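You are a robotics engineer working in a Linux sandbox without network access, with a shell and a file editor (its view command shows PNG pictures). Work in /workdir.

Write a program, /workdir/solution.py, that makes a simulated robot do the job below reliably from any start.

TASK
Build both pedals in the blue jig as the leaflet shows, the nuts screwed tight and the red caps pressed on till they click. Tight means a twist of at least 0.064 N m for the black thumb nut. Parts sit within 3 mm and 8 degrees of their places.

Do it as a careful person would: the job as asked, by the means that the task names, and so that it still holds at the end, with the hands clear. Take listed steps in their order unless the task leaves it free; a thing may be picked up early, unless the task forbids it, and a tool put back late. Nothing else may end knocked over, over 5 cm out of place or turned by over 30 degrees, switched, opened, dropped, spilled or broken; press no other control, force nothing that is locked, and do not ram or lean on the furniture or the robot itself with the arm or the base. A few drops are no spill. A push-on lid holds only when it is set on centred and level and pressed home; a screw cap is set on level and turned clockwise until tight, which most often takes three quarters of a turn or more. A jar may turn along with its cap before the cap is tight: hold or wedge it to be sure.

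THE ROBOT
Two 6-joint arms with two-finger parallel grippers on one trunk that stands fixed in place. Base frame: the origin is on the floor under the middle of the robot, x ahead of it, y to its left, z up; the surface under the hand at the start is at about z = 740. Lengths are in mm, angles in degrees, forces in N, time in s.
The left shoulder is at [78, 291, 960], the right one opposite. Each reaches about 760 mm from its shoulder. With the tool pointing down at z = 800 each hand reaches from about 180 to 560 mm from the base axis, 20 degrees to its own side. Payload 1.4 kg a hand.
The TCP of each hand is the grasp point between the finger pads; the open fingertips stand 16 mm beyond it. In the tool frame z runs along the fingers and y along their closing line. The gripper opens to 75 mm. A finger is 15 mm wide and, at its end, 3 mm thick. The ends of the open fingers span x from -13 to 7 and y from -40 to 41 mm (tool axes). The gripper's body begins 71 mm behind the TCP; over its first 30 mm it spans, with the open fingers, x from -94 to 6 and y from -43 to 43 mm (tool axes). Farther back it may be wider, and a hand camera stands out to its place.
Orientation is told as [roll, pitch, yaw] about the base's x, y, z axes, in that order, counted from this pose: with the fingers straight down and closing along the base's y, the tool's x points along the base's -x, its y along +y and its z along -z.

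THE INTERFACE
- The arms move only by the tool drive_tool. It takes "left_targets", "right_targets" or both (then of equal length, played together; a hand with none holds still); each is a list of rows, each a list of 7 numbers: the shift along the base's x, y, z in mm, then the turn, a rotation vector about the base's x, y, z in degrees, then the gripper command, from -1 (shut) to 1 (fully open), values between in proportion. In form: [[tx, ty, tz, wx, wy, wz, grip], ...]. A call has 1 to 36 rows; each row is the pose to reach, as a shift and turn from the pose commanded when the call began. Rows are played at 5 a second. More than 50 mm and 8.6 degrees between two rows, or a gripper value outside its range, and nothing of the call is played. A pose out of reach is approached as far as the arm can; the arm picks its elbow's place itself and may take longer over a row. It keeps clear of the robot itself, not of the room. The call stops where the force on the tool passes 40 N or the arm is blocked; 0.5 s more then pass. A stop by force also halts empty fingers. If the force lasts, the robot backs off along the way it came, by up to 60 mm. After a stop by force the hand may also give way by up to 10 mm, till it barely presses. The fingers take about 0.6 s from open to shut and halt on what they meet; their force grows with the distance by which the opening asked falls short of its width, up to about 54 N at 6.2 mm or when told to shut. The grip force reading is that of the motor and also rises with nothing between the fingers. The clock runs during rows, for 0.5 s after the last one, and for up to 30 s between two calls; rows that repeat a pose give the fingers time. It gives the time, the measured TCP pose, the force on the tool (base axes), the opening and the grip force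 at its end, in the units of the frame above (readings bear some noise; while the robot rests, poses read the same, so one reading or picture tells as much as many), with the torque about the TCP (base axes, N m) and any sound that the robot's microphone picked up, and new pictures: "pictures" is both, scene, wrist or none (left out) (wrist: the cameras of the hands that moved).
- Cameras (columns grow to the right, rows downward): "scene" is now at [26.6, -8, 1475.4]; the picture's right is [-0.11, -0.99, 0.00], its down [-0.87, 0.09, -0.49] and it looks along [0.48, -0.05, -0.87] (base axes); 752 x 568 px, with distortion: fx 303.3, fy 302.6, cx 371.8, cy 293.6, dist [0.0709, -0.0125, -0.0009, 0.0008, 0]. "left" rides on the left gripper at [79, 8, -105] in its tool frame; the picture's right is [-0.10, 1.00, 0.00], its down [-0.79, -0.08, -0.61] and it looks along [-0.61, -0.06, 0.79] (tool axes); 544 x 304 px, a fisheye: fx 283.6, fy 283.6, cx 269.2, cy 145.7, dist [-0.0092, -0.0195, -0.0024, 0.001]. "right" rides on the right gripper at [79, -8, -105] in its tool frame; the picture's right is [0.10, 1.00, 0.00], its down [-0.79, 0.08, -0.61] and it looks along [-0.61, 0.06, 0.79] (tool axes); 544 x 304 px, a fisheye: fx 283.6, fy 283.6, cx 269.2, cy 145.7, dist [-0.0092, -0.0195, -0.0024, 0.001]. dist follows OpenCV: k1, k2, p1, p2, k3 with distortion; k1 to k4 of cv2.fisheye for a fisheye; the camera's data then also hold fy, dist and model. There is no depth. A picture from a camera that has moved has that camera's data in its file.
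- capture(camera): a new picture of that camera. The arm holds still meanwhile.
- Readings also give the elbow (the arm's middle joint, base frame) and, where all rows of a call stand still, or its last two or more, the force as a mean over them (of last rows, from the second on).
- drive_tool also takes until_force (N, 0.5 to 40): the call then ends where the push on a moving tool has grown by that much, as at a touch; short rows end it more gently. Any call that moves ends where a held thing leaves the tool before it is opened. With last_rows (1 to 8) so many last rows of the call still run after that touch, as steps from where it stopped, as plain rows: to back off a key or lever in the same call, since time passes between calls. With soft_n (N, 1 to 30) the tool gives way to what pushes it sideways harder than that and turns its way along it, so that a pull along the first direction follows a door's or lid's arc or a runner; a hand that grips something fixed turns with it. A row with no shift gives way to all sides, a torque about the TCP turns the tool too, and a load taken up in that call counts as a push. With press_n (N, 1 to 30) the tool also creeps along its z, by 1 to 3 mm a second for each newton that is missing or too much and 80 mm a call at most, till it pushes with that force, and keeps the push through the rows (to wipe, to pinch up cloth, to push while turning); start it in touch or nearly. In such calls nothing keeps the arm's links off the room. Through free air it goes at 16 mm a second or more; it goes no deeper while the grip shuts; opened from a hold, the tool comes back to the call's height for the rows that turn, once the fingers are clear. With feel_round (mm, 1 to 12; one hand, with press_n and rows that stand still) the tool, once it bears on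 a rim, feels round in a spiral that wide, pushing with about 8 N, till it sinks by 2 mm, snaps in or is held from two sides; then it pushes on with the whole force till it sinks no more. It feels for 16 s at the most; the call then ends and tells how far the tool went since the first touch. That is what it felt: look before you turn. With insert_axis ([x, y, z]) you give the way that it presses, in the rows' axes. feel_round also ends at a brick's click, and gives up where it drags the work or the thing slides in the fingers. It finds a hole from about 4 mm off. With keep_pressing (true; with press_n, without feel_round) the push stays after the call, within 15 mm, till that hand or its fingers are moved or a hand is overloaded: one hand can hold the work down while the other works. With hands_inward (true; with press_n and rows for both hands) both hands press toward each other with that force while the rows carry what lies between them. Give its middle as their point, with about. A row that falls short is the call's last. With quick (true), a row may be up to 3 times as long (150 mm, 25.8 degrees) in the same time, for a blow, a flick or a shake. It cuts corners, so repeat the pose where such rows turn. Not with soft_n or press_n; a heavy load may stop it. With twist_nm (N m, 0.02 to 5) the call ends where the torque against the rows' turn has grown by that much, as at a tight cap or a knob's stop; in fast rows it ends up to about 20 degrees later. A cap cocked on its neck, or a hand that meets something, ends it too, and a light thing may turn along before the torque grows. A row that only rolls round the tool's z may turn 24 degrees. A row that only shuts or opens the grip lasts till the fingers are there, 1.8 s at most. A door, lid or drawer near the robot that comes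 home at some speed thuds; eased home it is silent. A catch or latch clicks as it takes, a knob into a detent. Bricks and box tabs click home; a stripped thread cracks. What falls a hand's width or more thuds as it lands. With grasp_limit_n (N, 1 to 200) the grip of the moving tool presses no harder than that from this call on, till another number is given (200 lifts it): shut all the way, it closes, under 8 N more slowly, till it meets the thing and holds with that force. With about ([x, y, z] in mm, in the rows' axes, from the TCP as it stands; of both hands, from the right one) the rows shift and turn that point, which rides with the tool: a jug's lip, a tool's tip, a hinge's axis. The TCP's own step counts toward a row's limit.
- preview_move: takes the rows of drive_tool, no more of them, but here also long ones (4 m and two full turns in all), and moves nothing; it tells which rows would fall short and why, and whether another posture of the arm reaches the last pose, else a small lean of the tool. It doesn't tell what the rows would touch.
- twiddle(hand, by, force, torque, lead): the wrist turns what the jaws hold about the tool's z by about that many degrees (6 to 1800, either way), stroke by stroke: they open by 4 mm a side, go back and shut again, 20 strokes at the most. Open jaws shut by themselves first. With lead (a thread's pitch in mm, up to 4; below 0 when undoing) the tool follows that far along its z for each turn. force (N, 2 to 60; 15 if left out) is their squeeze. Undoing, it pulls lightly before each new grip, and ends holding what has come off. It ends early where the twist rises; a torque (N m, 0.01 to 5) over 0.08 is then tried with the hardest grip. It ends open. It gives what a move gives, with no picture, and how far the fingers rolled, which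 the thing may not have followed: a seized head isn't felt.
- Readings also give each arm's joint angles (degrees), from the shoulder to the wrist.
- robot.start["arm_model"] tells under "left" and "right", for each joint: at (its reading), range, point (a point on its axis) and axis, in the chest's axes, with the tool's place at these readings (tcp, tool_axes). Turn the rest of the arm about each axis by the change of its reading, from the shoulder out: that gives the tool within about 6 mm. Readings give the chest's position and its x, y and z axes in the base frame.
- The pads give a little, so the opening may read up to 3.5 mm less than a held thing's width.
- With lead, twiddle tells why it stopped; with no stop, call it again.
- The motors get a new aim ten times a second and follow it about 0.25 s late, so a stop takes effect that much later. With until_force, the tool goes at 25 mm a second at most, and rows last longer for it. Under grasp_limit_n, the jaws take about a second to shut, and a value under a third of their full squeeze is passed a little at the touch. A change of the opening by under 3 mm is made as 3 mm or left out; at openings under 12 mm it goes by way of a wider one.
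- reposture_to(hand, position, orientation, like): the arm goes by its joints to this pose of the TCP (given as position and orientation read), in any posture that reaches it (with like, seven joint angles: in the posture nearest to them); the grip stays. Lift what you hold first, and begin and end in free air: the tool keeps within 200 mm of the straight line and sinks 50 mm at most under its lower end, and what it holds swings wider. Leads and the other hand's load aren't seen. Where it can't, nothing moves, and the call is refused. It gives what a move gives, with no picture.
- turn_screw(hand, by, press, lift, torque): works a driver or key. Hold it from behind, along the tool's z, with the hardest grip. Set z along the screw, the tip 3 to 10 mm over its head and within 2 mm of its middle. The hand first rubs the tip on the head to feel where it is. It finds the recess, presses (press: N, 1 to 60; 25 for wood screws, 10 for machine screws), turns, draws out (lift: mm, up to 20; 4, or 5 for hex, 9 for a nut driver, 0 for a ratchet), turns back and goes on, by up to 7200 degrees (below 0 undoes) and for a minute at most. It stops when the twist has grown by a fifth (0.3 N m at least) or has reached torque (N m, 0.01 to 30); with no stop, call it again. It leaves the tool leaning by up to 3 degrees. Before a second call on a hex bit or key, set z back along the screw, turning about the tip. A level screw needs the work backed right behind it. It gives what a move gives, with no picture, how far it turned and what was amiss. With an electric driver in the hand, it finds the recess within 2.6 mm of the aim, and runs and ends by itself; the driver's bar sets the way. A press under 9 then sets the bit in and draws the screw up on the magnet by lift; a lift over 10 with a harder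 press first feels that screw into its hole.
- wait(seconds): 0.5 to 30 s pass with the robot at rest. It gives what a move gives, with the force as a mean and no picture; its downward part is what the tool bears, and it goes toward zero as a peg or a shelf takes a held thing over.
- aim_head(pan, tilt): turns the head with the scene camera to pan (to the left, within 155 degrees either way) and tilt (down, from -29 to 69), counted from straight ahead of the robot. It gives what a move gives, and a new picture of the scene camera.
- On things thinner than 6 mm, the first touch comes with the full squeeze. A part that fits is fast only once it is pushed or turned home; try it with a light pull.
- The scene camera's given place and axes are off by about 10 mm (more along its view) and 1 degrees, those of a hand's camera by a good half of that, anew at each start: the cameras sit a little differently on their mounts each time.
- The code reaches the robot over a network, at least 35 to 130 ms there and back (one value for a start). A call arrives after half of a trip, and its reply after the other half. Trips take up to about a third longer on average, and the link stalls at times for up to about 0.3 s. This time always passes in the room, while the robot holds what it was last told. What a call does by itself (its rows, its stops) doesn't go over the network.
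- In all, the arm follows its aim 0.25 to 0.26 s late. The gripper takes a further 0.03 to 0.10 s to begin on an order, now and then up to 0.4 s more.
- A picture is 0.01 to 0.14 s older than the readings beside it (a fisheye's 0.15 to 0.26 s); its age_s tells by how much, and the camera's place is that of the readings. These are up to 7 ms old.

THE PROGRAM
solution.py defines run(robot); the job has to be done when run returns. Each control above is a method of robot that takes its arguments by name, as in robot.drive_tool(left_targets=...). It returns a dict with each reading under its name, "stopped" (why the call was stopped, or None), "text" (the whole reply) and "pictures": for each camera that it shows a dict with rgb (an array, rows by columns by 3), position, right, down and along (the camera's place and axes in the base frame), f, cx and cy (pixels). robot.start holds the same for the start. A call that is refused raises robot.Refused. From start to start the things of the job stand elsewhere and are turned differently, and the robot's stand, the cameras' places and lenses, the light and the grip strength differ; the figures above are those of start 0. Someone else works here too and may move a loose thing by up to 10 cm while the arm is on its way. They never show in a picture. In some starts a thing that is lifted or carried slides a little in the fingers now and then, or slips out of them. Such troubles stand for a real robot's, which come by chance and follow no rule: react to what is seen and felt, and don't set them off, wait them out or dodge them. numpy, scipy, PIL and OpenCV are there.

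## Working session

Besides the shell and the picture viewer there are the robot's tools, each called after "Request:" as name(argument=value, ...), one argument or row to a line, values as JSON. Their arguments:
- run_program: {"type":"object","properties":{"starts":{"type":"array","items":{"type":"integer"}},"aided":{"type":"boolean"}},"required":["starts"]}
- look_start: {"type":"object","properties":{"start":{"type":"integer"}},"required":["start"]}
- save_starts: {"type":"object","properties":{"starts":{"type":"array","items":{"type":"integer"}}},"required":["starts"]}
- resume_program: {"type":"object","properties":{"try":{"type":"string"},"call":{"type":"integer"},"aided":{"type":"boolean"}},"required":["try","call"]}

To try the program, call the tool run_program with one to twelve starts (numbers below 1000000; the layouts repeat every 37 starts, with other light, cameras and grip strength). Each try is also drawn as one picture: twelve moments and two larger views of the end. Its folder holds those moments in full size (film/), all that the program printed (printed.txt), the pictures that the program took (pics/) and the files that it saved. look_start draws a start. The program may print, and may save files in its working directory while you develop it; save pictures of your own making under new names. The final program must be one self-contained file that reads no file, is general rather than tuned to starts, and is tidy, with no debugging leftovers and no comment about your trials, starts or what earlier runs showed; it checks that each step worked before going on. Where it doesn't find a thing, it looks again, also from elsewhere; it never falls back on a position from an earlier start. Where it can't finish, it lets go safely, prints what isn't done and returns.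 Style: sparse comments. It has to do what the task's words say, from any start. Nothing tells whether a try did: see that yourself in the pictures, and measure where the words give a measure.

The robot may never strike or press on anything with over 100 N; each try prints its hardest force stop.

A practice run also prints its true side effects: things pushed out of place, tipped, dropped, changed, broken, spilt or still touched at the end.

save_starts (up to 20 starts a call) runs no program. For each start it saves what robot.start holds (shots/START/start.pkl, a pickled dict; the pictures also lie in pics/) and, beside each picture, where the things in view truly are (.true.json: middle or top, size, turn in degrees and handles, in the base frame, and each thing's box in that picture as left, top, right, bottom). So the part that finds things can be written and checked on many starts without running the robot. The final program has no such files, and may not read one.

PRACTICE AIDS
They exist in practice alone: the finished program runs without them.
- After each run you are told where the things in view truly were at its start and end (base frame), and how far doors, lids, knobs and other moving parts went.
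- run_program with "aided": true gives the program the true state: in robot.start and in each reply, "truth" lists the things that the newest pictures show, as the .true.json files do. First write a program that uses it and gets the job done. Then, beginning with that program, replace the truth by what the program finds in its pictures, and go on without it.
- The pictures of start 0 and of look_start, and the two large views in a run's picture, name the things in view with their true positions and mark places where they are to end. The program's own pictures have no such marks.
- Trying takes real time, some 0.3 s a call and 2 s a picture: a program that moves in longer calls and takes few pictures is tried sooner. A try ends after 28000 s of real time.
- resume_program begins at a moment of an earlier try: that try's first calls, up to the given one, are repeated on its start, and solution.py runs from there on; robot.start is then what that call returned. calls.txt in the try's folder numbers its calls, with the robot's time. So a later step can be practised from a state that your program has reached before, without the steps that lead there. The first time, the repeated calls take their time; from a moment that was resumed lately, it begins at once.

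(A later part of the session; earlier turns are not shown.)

View /workdir/pics/leaf0.png

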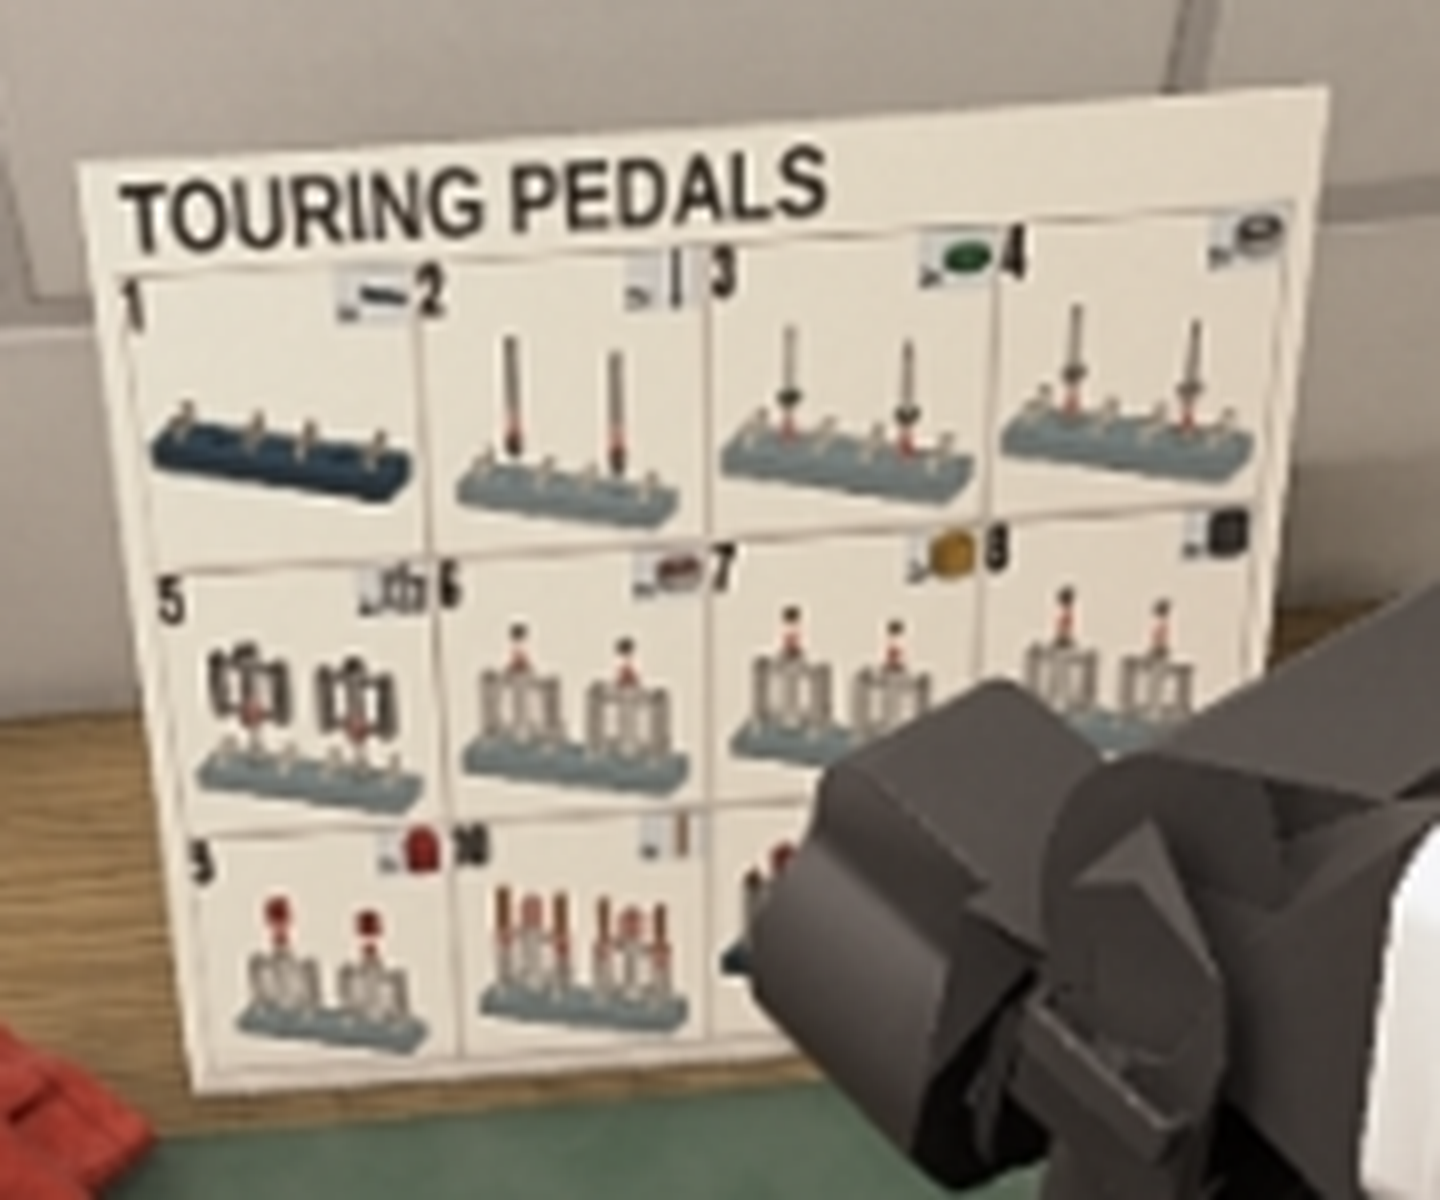

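```bash
cd /workdir; cat > mont.py <<'E'
import sys,json
from PIL import Image, ImageDraw
tiles=[]
for s in range(37):
    best={}
    for c in ['scene','left','right']:
        for t in json.load(open(f'shots/{s}/pics/000_{c}.true.json'))['things']:
            if t['name']=='pedal body' and 'box' in t:
                b=t['box']; a=(b[2]-b[0])*(b[3]-b[1])
                k=tuple(t['centre'])
                if k not in best or a>best[k][0]: best[k]=(a,c,b,t)
    for k,(a,c,b,t) in best.items():
        im=Image.open(f'shots/{s}/pics/000_{c}.png')
        cx,cy=(b[0]+b[2])/2,(b[1]+b[3])/2; r=max(b[2]-b[0],b[3]-b[1])*0.75
        tl=im.crop((int(cx-r),int(cy-r),int(cx+r),int(cy+r))).resize((200,200),Image.LANCZOS)
        if c!='scene': tl=tl.rotate(180)
        ImageDraw.Draw(tl).text((2,2),f"{s} {c} y{t['yaw']} t{t['tilt']}",fill=(255,255,0))
        tiles.append(tl)
W=9
M=Image.new('RGB',(W*200,((len(tiles)+W-1)//W)*200))
for i,t in enumerate(tiles): M.paste(t,(i%W*200,i//W*200))
M.save('pics/bodies.png')
E
python3 mont.py
```

```text
(no output)
```

View /workdir/pics/bodies.png

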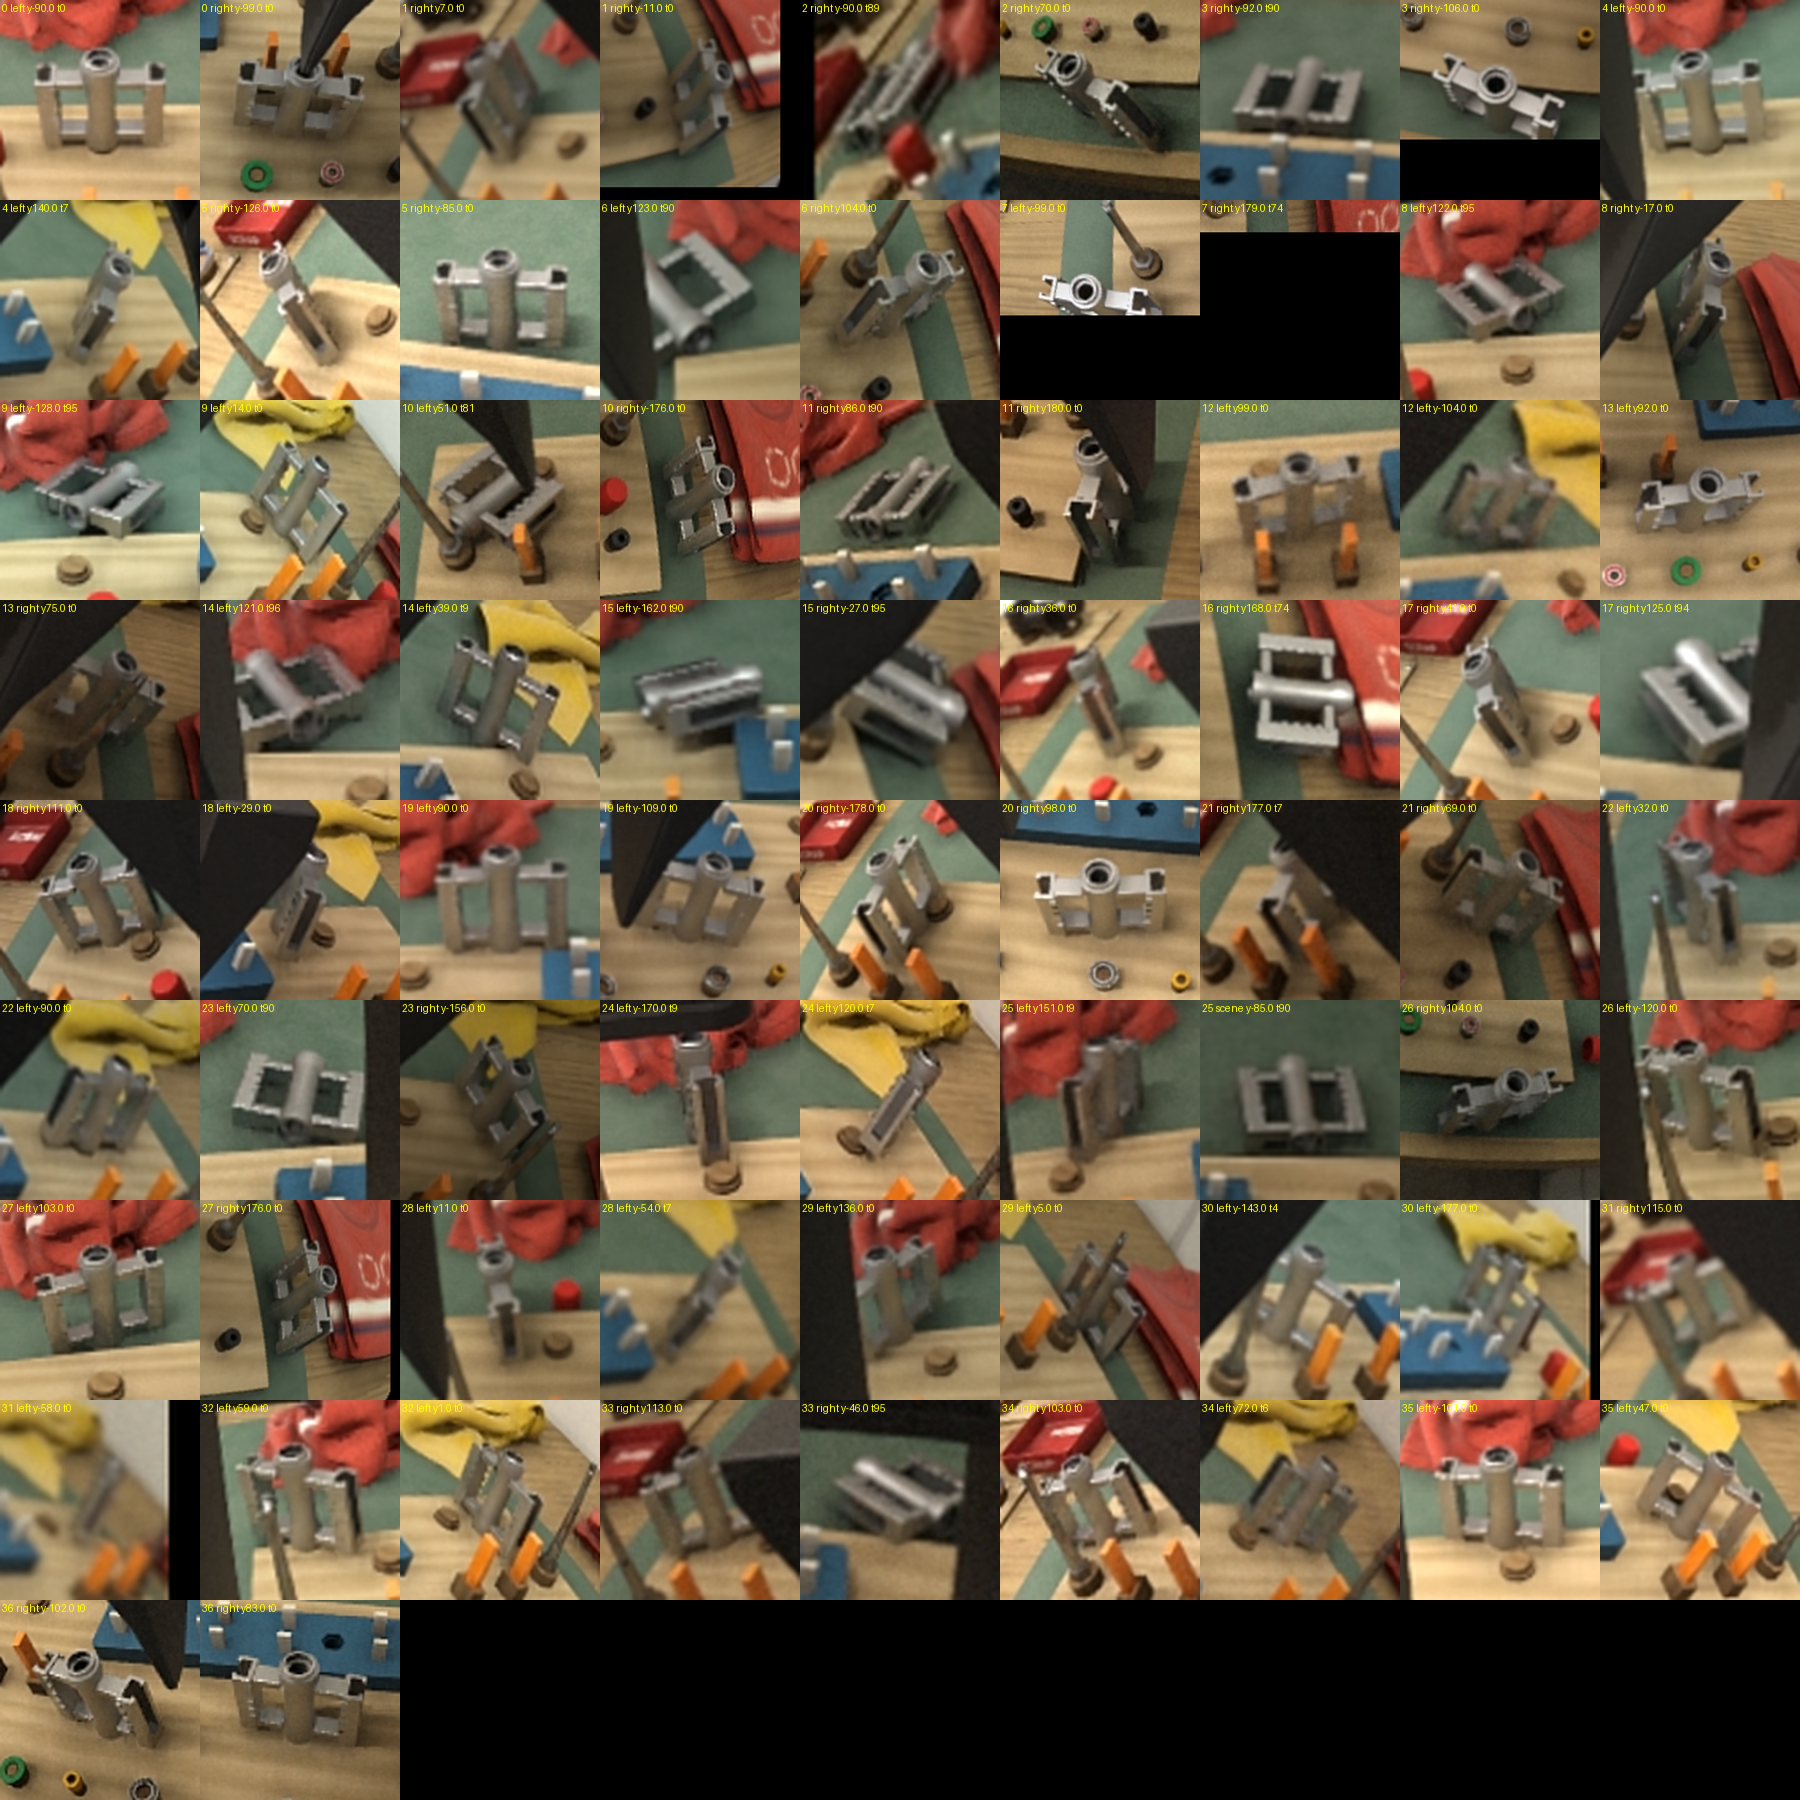

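```bash
mkdir -p /workdir/dev && cd /workdir && cat > dev/base.py <<'E'
import numpy as np, pickle, cv2
from scipy.spatial.transform import Rotation as Rot
R0=np.diag([-1.,1.,-1.])
def ori2R(o): return Rot.from_euler('xyz',o,degrees=True).as_matrix()@R0
def R2ori(R): return Rot.from_matrix(R@R0).as_euler('xyz',degrees=True)
class Bot:
    def __init__(s,robot):
        s.r=robot; s.st=robot.start; s.grip={'left':1.,'right':1.}; s.log=[]
    def pose(s,h): return np.array(s.st[h+'_position'],float),ori2R(s.st[h+'_orientation'])
    def rows(s,h,p,o,grip=None,step=30,astep=7):
        p0,Ra=s.pose(h); d=np.array(p,float)-p0
        R=ori2R(o) if np.ndim(o)==1 else o
        w=Rot.from_matrix(R@Ra.T).as_rotvec(degrees=True)
        n=int(max(1,np.ceil(np.linalg.norm(d)/step),np.ceil(np.linalg.norm(w)/astep)))
        if grip is not None: s.grip[h]=grip
        return [[*map(float,d*k/n),*map(float,w*k/n),s.grip[h]] for k in range(1,n+1)]
    def go(s,h,p,o=(0,0,0),grip=None,step=30,fix=1,**kw):
        for i in range(1+fix):
            rows=s.rows(h,p,o,grip,step)
            s.st=s.r.drive_tool(**{h+'_targets':rows},**kw)
            P,R=s.pose(h)
            print(h,'go',np.round(p,1),np.round(o,1) if np.ndim(o)==1 else '','->',P,s.st[h+'_orientation'],s.st[h+'_contact_force'],s.st['stopped'],s.st['time'])
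            if s.st['stopped']: break
    def snap(s,c,tag=''):
        r=s.r.capture(camera=c)
        rec=dict(tag=tag,cam=c,pic=r['pictures'][c],truth=r.get('truth'),st={k:v for k,v in s.st.items() if k not in('pictures','truth')})
        s.log.append(rec)
        pickle.dump(rec,open(f'snap_{len(s.log):03d}_{tag}.pkl','wb'))
        return r
E
cat dev/base.py > solution.py; cat >> solution.py <<'E'
def run(robot):
    b=Bot(robot)
    print(robot.start.keys())
    b.go('left',[250,480,1000]); b.go('right',[250,-400,1000])
    r=b.snap('scene','clear'); print(r.keys()); print(r['text']); print(r.get('truth'))
    b.go('left',[440,30,930]); b.snap('left','jig930')
    b.go('left',[480,-25,900]); b.snap('left','jig900')
    b.go('left',[490,20,840]); b.snap('left','jig840')
    b.go('left',[490,20,930],fix=0)
    b.go('left',[520,0,950],[0,-40,0]); b.snap('left','leaf1')
    b.go('left',[600,-40,950],[0,-40,0]); b.snap('left','leaf2')
    b.go('left',[650,-90,930],[0,-45,0]); b.snap('left','leaf3')
    b.go('left',[440,100,950],fix=0)
    b.go('left',[332,50,900],fix=0)
    b.go('left',[332,50,800]); b.snap('left','rings1')
    b.go('left',[332,160,800]); b.snap('left','rings2')
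    b.go('left',[332,260,800]); b.snap('left','rings3')
    b.go('left',[332,260,920],fix=0)
    b.go('left',[435,255,905]); b.snap('left','spindle')
    b.go('left',[512,190,905],fix=0)
    b.go('left',[512,190,865]); b.snap('left','body')
    b.go('left',[512,190,920],fix=0)
E
```

```text
(no output)
```

Request:
run_program(
  starts=[0],
  aided=true,
)

```text
start 0: the program ran to its end; ended at 39 s after 44 calls; force stops 0; side effects: none; picture: runs/004_start0/film.png
truly, at the start (base frame, mm): pedal spindle middle [435.0, 255.0, 814.0], turned -90.0 degrees; green shaft seal middle [332.0, 130.0, 764.0], turned -90.0 degrees; large pedal bearing middle [332.0, 20.0, 765.0], turned -90.0 degrees; pedal body middle [512.0, 190.0, 796.0], turned -90.0 degrees; small pedal bearing middle [332.0, 185.0, 765.0], turned -90.0 degrees; brass bush middle [332.0, 75.0, 766.0], turned -90.0 degrees; amber reflector middle [420.0, 140.0, 782.0], turned -90.0 degrees; amber reflector middle [420.0, 195.0, 782.0], turned -90.0 degrees; pedal spindle middle [435.0, -305.0, 814.0], turned -90.0 degrees; green shaft seal middle [332.0, -180.0, 764.0], turned -90.0 degrees; large pedal bearing middle [332.0, -70.0, 765.0], turned -90.0 degrees; pedal body middle [380.0, -207.0, 792.0], turned -99.0 degrees; small pedal bearing middle [332.0, -235.0, 765.0], turned -90.0 degrees; brass bush middle [332.0, -125.0, 766.0], turned -90.0 degrees; amber reflector middle [420.0, -190.0, 782.0], turned -90.0 degrees; amber reflector middle [420.0, -245.0, 782.0], turned -90.0 degrees
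truly, at the end (base frame, mm): pedal spindle middle [435.0, 255.0, 814.0], turned -90.0 degrees; green shaft seal middle [332.0, 130.0, 764.0], turned -90.0 degrees; large pedal bearing middle [332.0, 20.0, 765.0], turned -90.0 degrees; pedal body middle [512.0, 190.0, 796.0], turned -90.0 degrees; small pedal bearing middle [332.0, 185.0, 765.0], turned -90.0 degrees; brass bush middle [332.0, 75.0, 766.0], turned -90.0 degrees; amber reflector middle [420.0, 140.0, 782.0], turned -90.0 degrees; amber reflector middle [420.0, 195.0, 782.0], turned -90.0 degrees; pedal spindle middle [435.0, -305.0, 814.0], turned -90.0 degrees; green shaft seal middle [332.0, -180.0, 764.0], turned -90.0 degrees; large pedal bearing middle [332.0, -70.0, 765.0], turned -90.0 degrees; pedal body middle [380.0, -207.0, 792.0], turned -99.0 degrees; small pedal bearing middle [332.0, -235.0, 765.0], turned -90.0 degrees; brass bush middle [332.0, -125.0, 766.0], turned -90.0 degrees; amber reflector middle [420.0, -190.0, 782.0], turned -90.0 degrees; amber reflector middle [420.0, -245.0, 782.0], turned -90.0 degrees
 900] [0 0 0] -> [431.2  47.2 927.5] [-0.6, -0.8, 0.2] [-3.6, 3.5, -1.5] None 13.0
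left go [490  20 840] [0 0 0] -> [451.5  38.6 896. ] [-0.7, -1.5, 0.0] [0.5, 0.2, 0.0] None 14.0
left go [490  20 840] [0 0 0] -> [457.6  34.5 886. ] [-1.1, -1.9, 0.1] [-4.1, 2.3, -0.7] None 14.8
left go [490  20 930] [0 0 0] -> [458.1  35.5 886.3] [-1.1, -1.9, 0.2] [0.4, -0.5, -0.3] None 15.5
left go [520   0 950] [  0 -40   0] -> [5.164e+02 8.000e-01 9.504e+02] [0.6, -39.0, 0.0] [4.5, -4.5, 1.2] None 17.3
left go [520   0 950] [  0 -40   0] -> [5.195e+02 1.000e-01 9.502e+02] [0.0, -40.3, -0.1] [5.9, -5.2, 1.0] None 18.1
left go [600 -40 950] [  0 -40   0] -> [562.5 -21.4 951.4] [-0.4, -40.7, 0.2] [-3.0, 1.7, 0.1] None 19.1
left go [600 -40 950] [  0 -40   0] -> [562.1 -20.6 950.7] [-0.2, -40.6, 0.2] [-0.7, -1.3, 0.6] None 19.8
left go [650 -90 930] [  0 -45   0] -> [563.7 -21.6 949. ] [-0.2, -40.6, 0.2] [-2.5, 0.9, 0.3] None 20.6
left go [650 -90 930] [  0 -45   0] -> [564.  -21.6 946. ] [-0.1, -40.5, 0.1] [-2.7, 1.7, 0.5] None 21.6
left go [440 100 950] [0 0 0] -> [445.5  93.8 948.1] [-0.2, -2.6, 0.0] [7.2, -3.2, 2.2] None 23.4
left go [332  50 900] [0 0 0] -> [333.2  50.2 901.2] [-0.2, -0.1, -0.4] [4.4, -4.3, 1.0] None 25.0
left go [332  50 800] [0 0 0] -> [331.6  49.4 801.3] [-0.2, -0.1, 0.1] [-1.0, 1.2, 1.9] None 26.3
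left go [332  50 800] [0 0 0] -> [331.5  50.  800.6] [0.3, 0.3, 0.1] [-1.9, 2.6, 0.2] None 27.1
left go [332 160 800] [0 0 0] -> [334.1 158.8 798.3] [0.1, 0.1, 0.4] [4.1, -1.1, -1.0] None 28.5
left go [332 160 800] [0 0 0] -> [331.3 159.7 800.2] [0.1, -0.2, 0.1] [2.3, -1.6, 0.2] None 29.2
left go [332 260 800] [0 0 0] -> [332.6 261.2 801.4] [0.0, -0.2, -0.4] [3.6, -0.1, -2.6] None 30.6
left go [332 260 800] [0 0 0] -> [333.1 259.5 800.7] [0.0, 0.2, 0.1] [1.2, -0.3, 0.0] None 31.4
left go [332 260 920] [0 0 0] -> [330.  260.5 917.8] [-0.2, -0.1, 0.0] [-1.5, 0.1, -2.5] None 32.8
left go [435 255 905] [0 0 0] -> [436.3 254.6 906.1] [-0.2, 0.0, 0.2] [-5.6, 0.0, -0.7] None 34.1
left go [435 255 905] [0 0 0] -> [435.2 254.9 905.3] [0.2, 0.0, -0.1] [5.7, -0.6, 0.4] None 34.9
left go [512 190 905] [0 0 0] -> [503.5 196.3 903.7] [-0.1, -0.8, -0.4] [-7.3, 1.9, -1.5] None 36.3
left go [512 190 865] [0 0 0] -> [510.7 190.3 865. ] [0.1, 0.4, 0.3] [-7.4, 1.5, -1.4] None 37.2
left go [512 190 865] [0 0 0] -> [512.  189.5 864.2] [0.1, 0.2, -0.1] [8.9, -2.2, -1.0] None 38.1
left go [512 190 920] [0 0 0] -> [517.1 188.5 885.1] [-0.4, -1.9, 0.0] [-5.8, 0.9, -0.3] None 38.9
```

```bash
cd /workdir; ls runs/004_start0 runs/004_start0/pics; head -c 3500 runs/004_start0/printed.txt; head -5 runs/004_start0/calls.txt
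```

```text
runs/004_start0:
calls.txt
film
film.png
pics
printed.txt
snap_001_clear.pkl
snap_002_jig930.pkl
snap_003_jig900.pkl
snap_004_jig840.pkl
snap_005_leaf1.pkl
snap_006_leaf2.pkl
snap_007_leaf3.pkl
snap_008_rings1.pkl
snap_009_rings2.pkl
snap_010_rings3.pkl
snap_011_spindle.pkl
snap_012_body.pkl
solution.py

runs/004_start0/pics:
000_left.json
000_left.png
000_right.json
000_right.png
000_scene.json
000_scene.png
006_scene.json
006_scene.png
009_left.json
009_left.png
013_left.json
013_left.png
016_left.json
016_left.png
021_left.json
021_left.png
024_left.json
024_left.png
027_left.json
027_left.png
033_left.json
033_left.png
037_left.json
037_left.png
040_left.json
040_left.png
045_left.json
045_left.png
049_left.json
049_left.png
dict_keys(['stopped', 'text', 'time', 'left_position', 'left_orientation', 'left_contact_force', 'left_moment', 'left_finger_gap', 'left_grip_force', 'left_joint angles', 'left_elbow', 'right_position', 'right_orientation', 'right_contact_force', 'right_moment', 'right_finger_gap', 'right_grip_force', 'right_joint angles', 'right_elbow', 'chest position', 'chest axes', 'head pan, tilt', 'truth', 'pictures', 'arm_model'])
left go [ 250  480 1000] [0 0 0] -> [ 249.6  482.8 1001. ] [0.2, 0.3, 0.0] [-3.2, -2.9, -1.6] None 2.8
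left go [ 250  480 1000] [0 0 0] -> [250.5 478.9 999.5] [-0.1, 0.0, 0.0] [2.7, 1.5, 2.0] None 3.5
right go [ 250 -400 1000] [0 0 0] -> [ 249.7 -400.7  999.4] [-0.2, 0.2, -0.2] [-1.7, 0.9, -1.9] None 5.9
right go [ 250 -400 1000] [0 0 0] -> [ 249.8 -399.7  999.6] [0.0, -0.3, 0.1] [1.2, -0.1, 1.1] None 6.7
dict_keys(['stopped', 'text', 'taken', 'truth', 'pictures'])
taken
[{'name': 'pedal spindle', 'centre': [435.0, 255.0, 814.0], 'size': [20.0, 17.0, 120.0], 'yaw': -90.0, 'tilt': 0, 'foot_top_z': [754.0, 874.0]}, {'name': 'green shaft seal', 'centre': [332.0, 130.0, 764.0], 'size': [23.0, 23.0, 4.0], 'yaw': -90.0, 'tilt': 0, 'foot_top_z': [762.0, 766.0]}, {'name': 'large pedal bearing', 'centre': [332.0, 20.0, 765.0], 'size': [21.0, 21.0, 7.0], 'yaw': -90.0, 'tilt': 0, 'foot_top_z': [762.0, 769.0]}, {'name': 'pedal body', 'centre': [512.0, 190.0, 796.0], 'size': [87.0, 26.0, 80.0], 'yaw': -90.0, 'tilt': 0, 'foot_top_z': [756.0, 836.0]}, {'name': 'small pedal bearing', 'centre': [332.0, 185.0, 765.0], 'size': [17.0, 17.0, 6.0], 'yaw': -90.0, 'tilt': 0, 'foot_top_z': [762.0, 768.0]}, {'name': 'brass bush', 'centre': [332.0, 75.0, 766.0], 'size': [13.0, 13.0, 8.0], 'yaw': -90.0, 'tilt': 0, 'foot_top_z': [762.0, 770.0]}, {'name': 'amber reflector', 'centre': [420.0, 140.0, 782.0], 'size': [7.0, 14.0, 60.0], 'yaw': -90.0, 'tilt': 0, 'foot_top_z': [752.0, 812.0]}, {'name': 'amber reflector', 'centre': [420.0, 195.0, 782.0], 'size': [7.0, 14.0, 60.0], 'yaw': -90.0, 'tilt': 0, 'foot_top_z': [752.0, 812.0]}, {'name': 'pedal spindle', 'centre': [435.0, -305.0, 814.0], 'size': [20.0, 17.0, 120.0], 'yaw': -90.0, 'tilt': 0, 'foot_top_z': [754.0, 874.0]}, {'name': 'green shaft seal', 'centre': [332.0, -180.0, 764.0], 'size': [23.0, 23.0, 4.0], 'yaw': -90.0, 'tilt': 0, 'foot_top_z': [762.0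, 766.0]}, {'name': 'large pedal bearing', 'centre': [332.0, -70.0, 765.0], 'size': [21.0, 21.0, 7.0], 'yaw': -90.0, 'tilt': 0, 'foot_top_z': [762.0, 769.0]}, {'name': 'pedal body', 'centre': [380.0, -207.0, 792.0], 'size': [87.0, 26.0, 80.0], 'yaw': -99.0, 'tilt': 0, 'foot_top_z': [752.0, 832.0]}, {'name': 'small pedal bearing', 'centre': [332.0, -235.0, 765.0], 'size': [17.0, 17.0, 6.0], 'yaw': -90.0, 'tilt': 0, 'foot_top_z': [762.0, 768.0]}, {'name': 'brass bush', 'centre': [332.0, -125.0, 766.0], 'size': [13.0, 13.0, 8.0], 'yaw': -90.0, 'tilt': 0, 'foot_top_z': [762.0, 770.0]}, {'name': 'amber reflector', 'centre': [420.0, -190.0, 782.0], 'size': [7.0, 14.0, 60.0], 'yaw': -90.0, 'tilt': 0, 'foot_top_z': [752.0, 812.0]}, {'name': 'amber reflector', 'centre': [420.0, -245.0, 782.0], 'size': [7.0, 14.0, 60.0], 'yaw': -90.0, 'tilt': 0, 'foot_top_z': [752.0, 812.0]}]
left go [440  30 930] [0 0 0] -> [427.7  54.5 933. ] [-0.8, -0.2, -0.2] [-4.5, 1.9, -1.5] None 10.7
left go [440  30 930] [0 0 0] -> [428.  53. 930.] [-0.5, -0.5, 0.2] [3.8, -2.1, 1.5] None 11.4
left go [480 -25 900] [0 0 0] -> [430.3  49.6 929.7] [-0.6, -0.8, 0.2] [-5.6, 4.5, -0.2] None 1 2.8 s drive_tool
2 3.5 s drive_tool
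3 5.9 s drive_tool
4 6.7 s drive_tool
5 6.7 s capture
```

```bash
cd /workdir; cat > v.py <<'E'
import sys
from PIL import Image
# usage: v.py out scale cols files...   (wrist pictures are turned upright)
out,sc,cols=sys.argv[1],float(sys.argv[2]),int(sys.argv[3])
ims=[]
for f in sys.argv[4:]:
    crop=None
    if ':' in f: f,c=f.split(':'); crop=tuple(map(int,c.split(',')))
    im=Image.open(f).convert('RGB')
    if crop: im=im.crop(crop)
    if 'scene' not in f and 'film' not in f: im=im.rotate(180)
    ims.append(im.resize((int(im.width*sc),int(im.height*sc)),Image.BICUBIC))
w=max(i.width for i in ims);h=max(i.height for i in ims)
M=Image.new('RGB',(w*cols,h*((len(ims)+cols-1)//cols)))
for k,i in enumerate(ims): M.paste(i,(k%cols*w,k//cols*h))
M.save(out)
E
P=runs/004_start0/pics
python3 v.py pics/a.png 3.5 1 $P/006_scene.png:180,60,600,400
python3 v.py pics/b.png 1.7 2 $P/016_left.png $P/024_left.png $P/033_left.png $P/037_left.png $P/040_left.png $P/045_left.png $P/049_left.png $P/021_left.png
```

```text
(no output)
```

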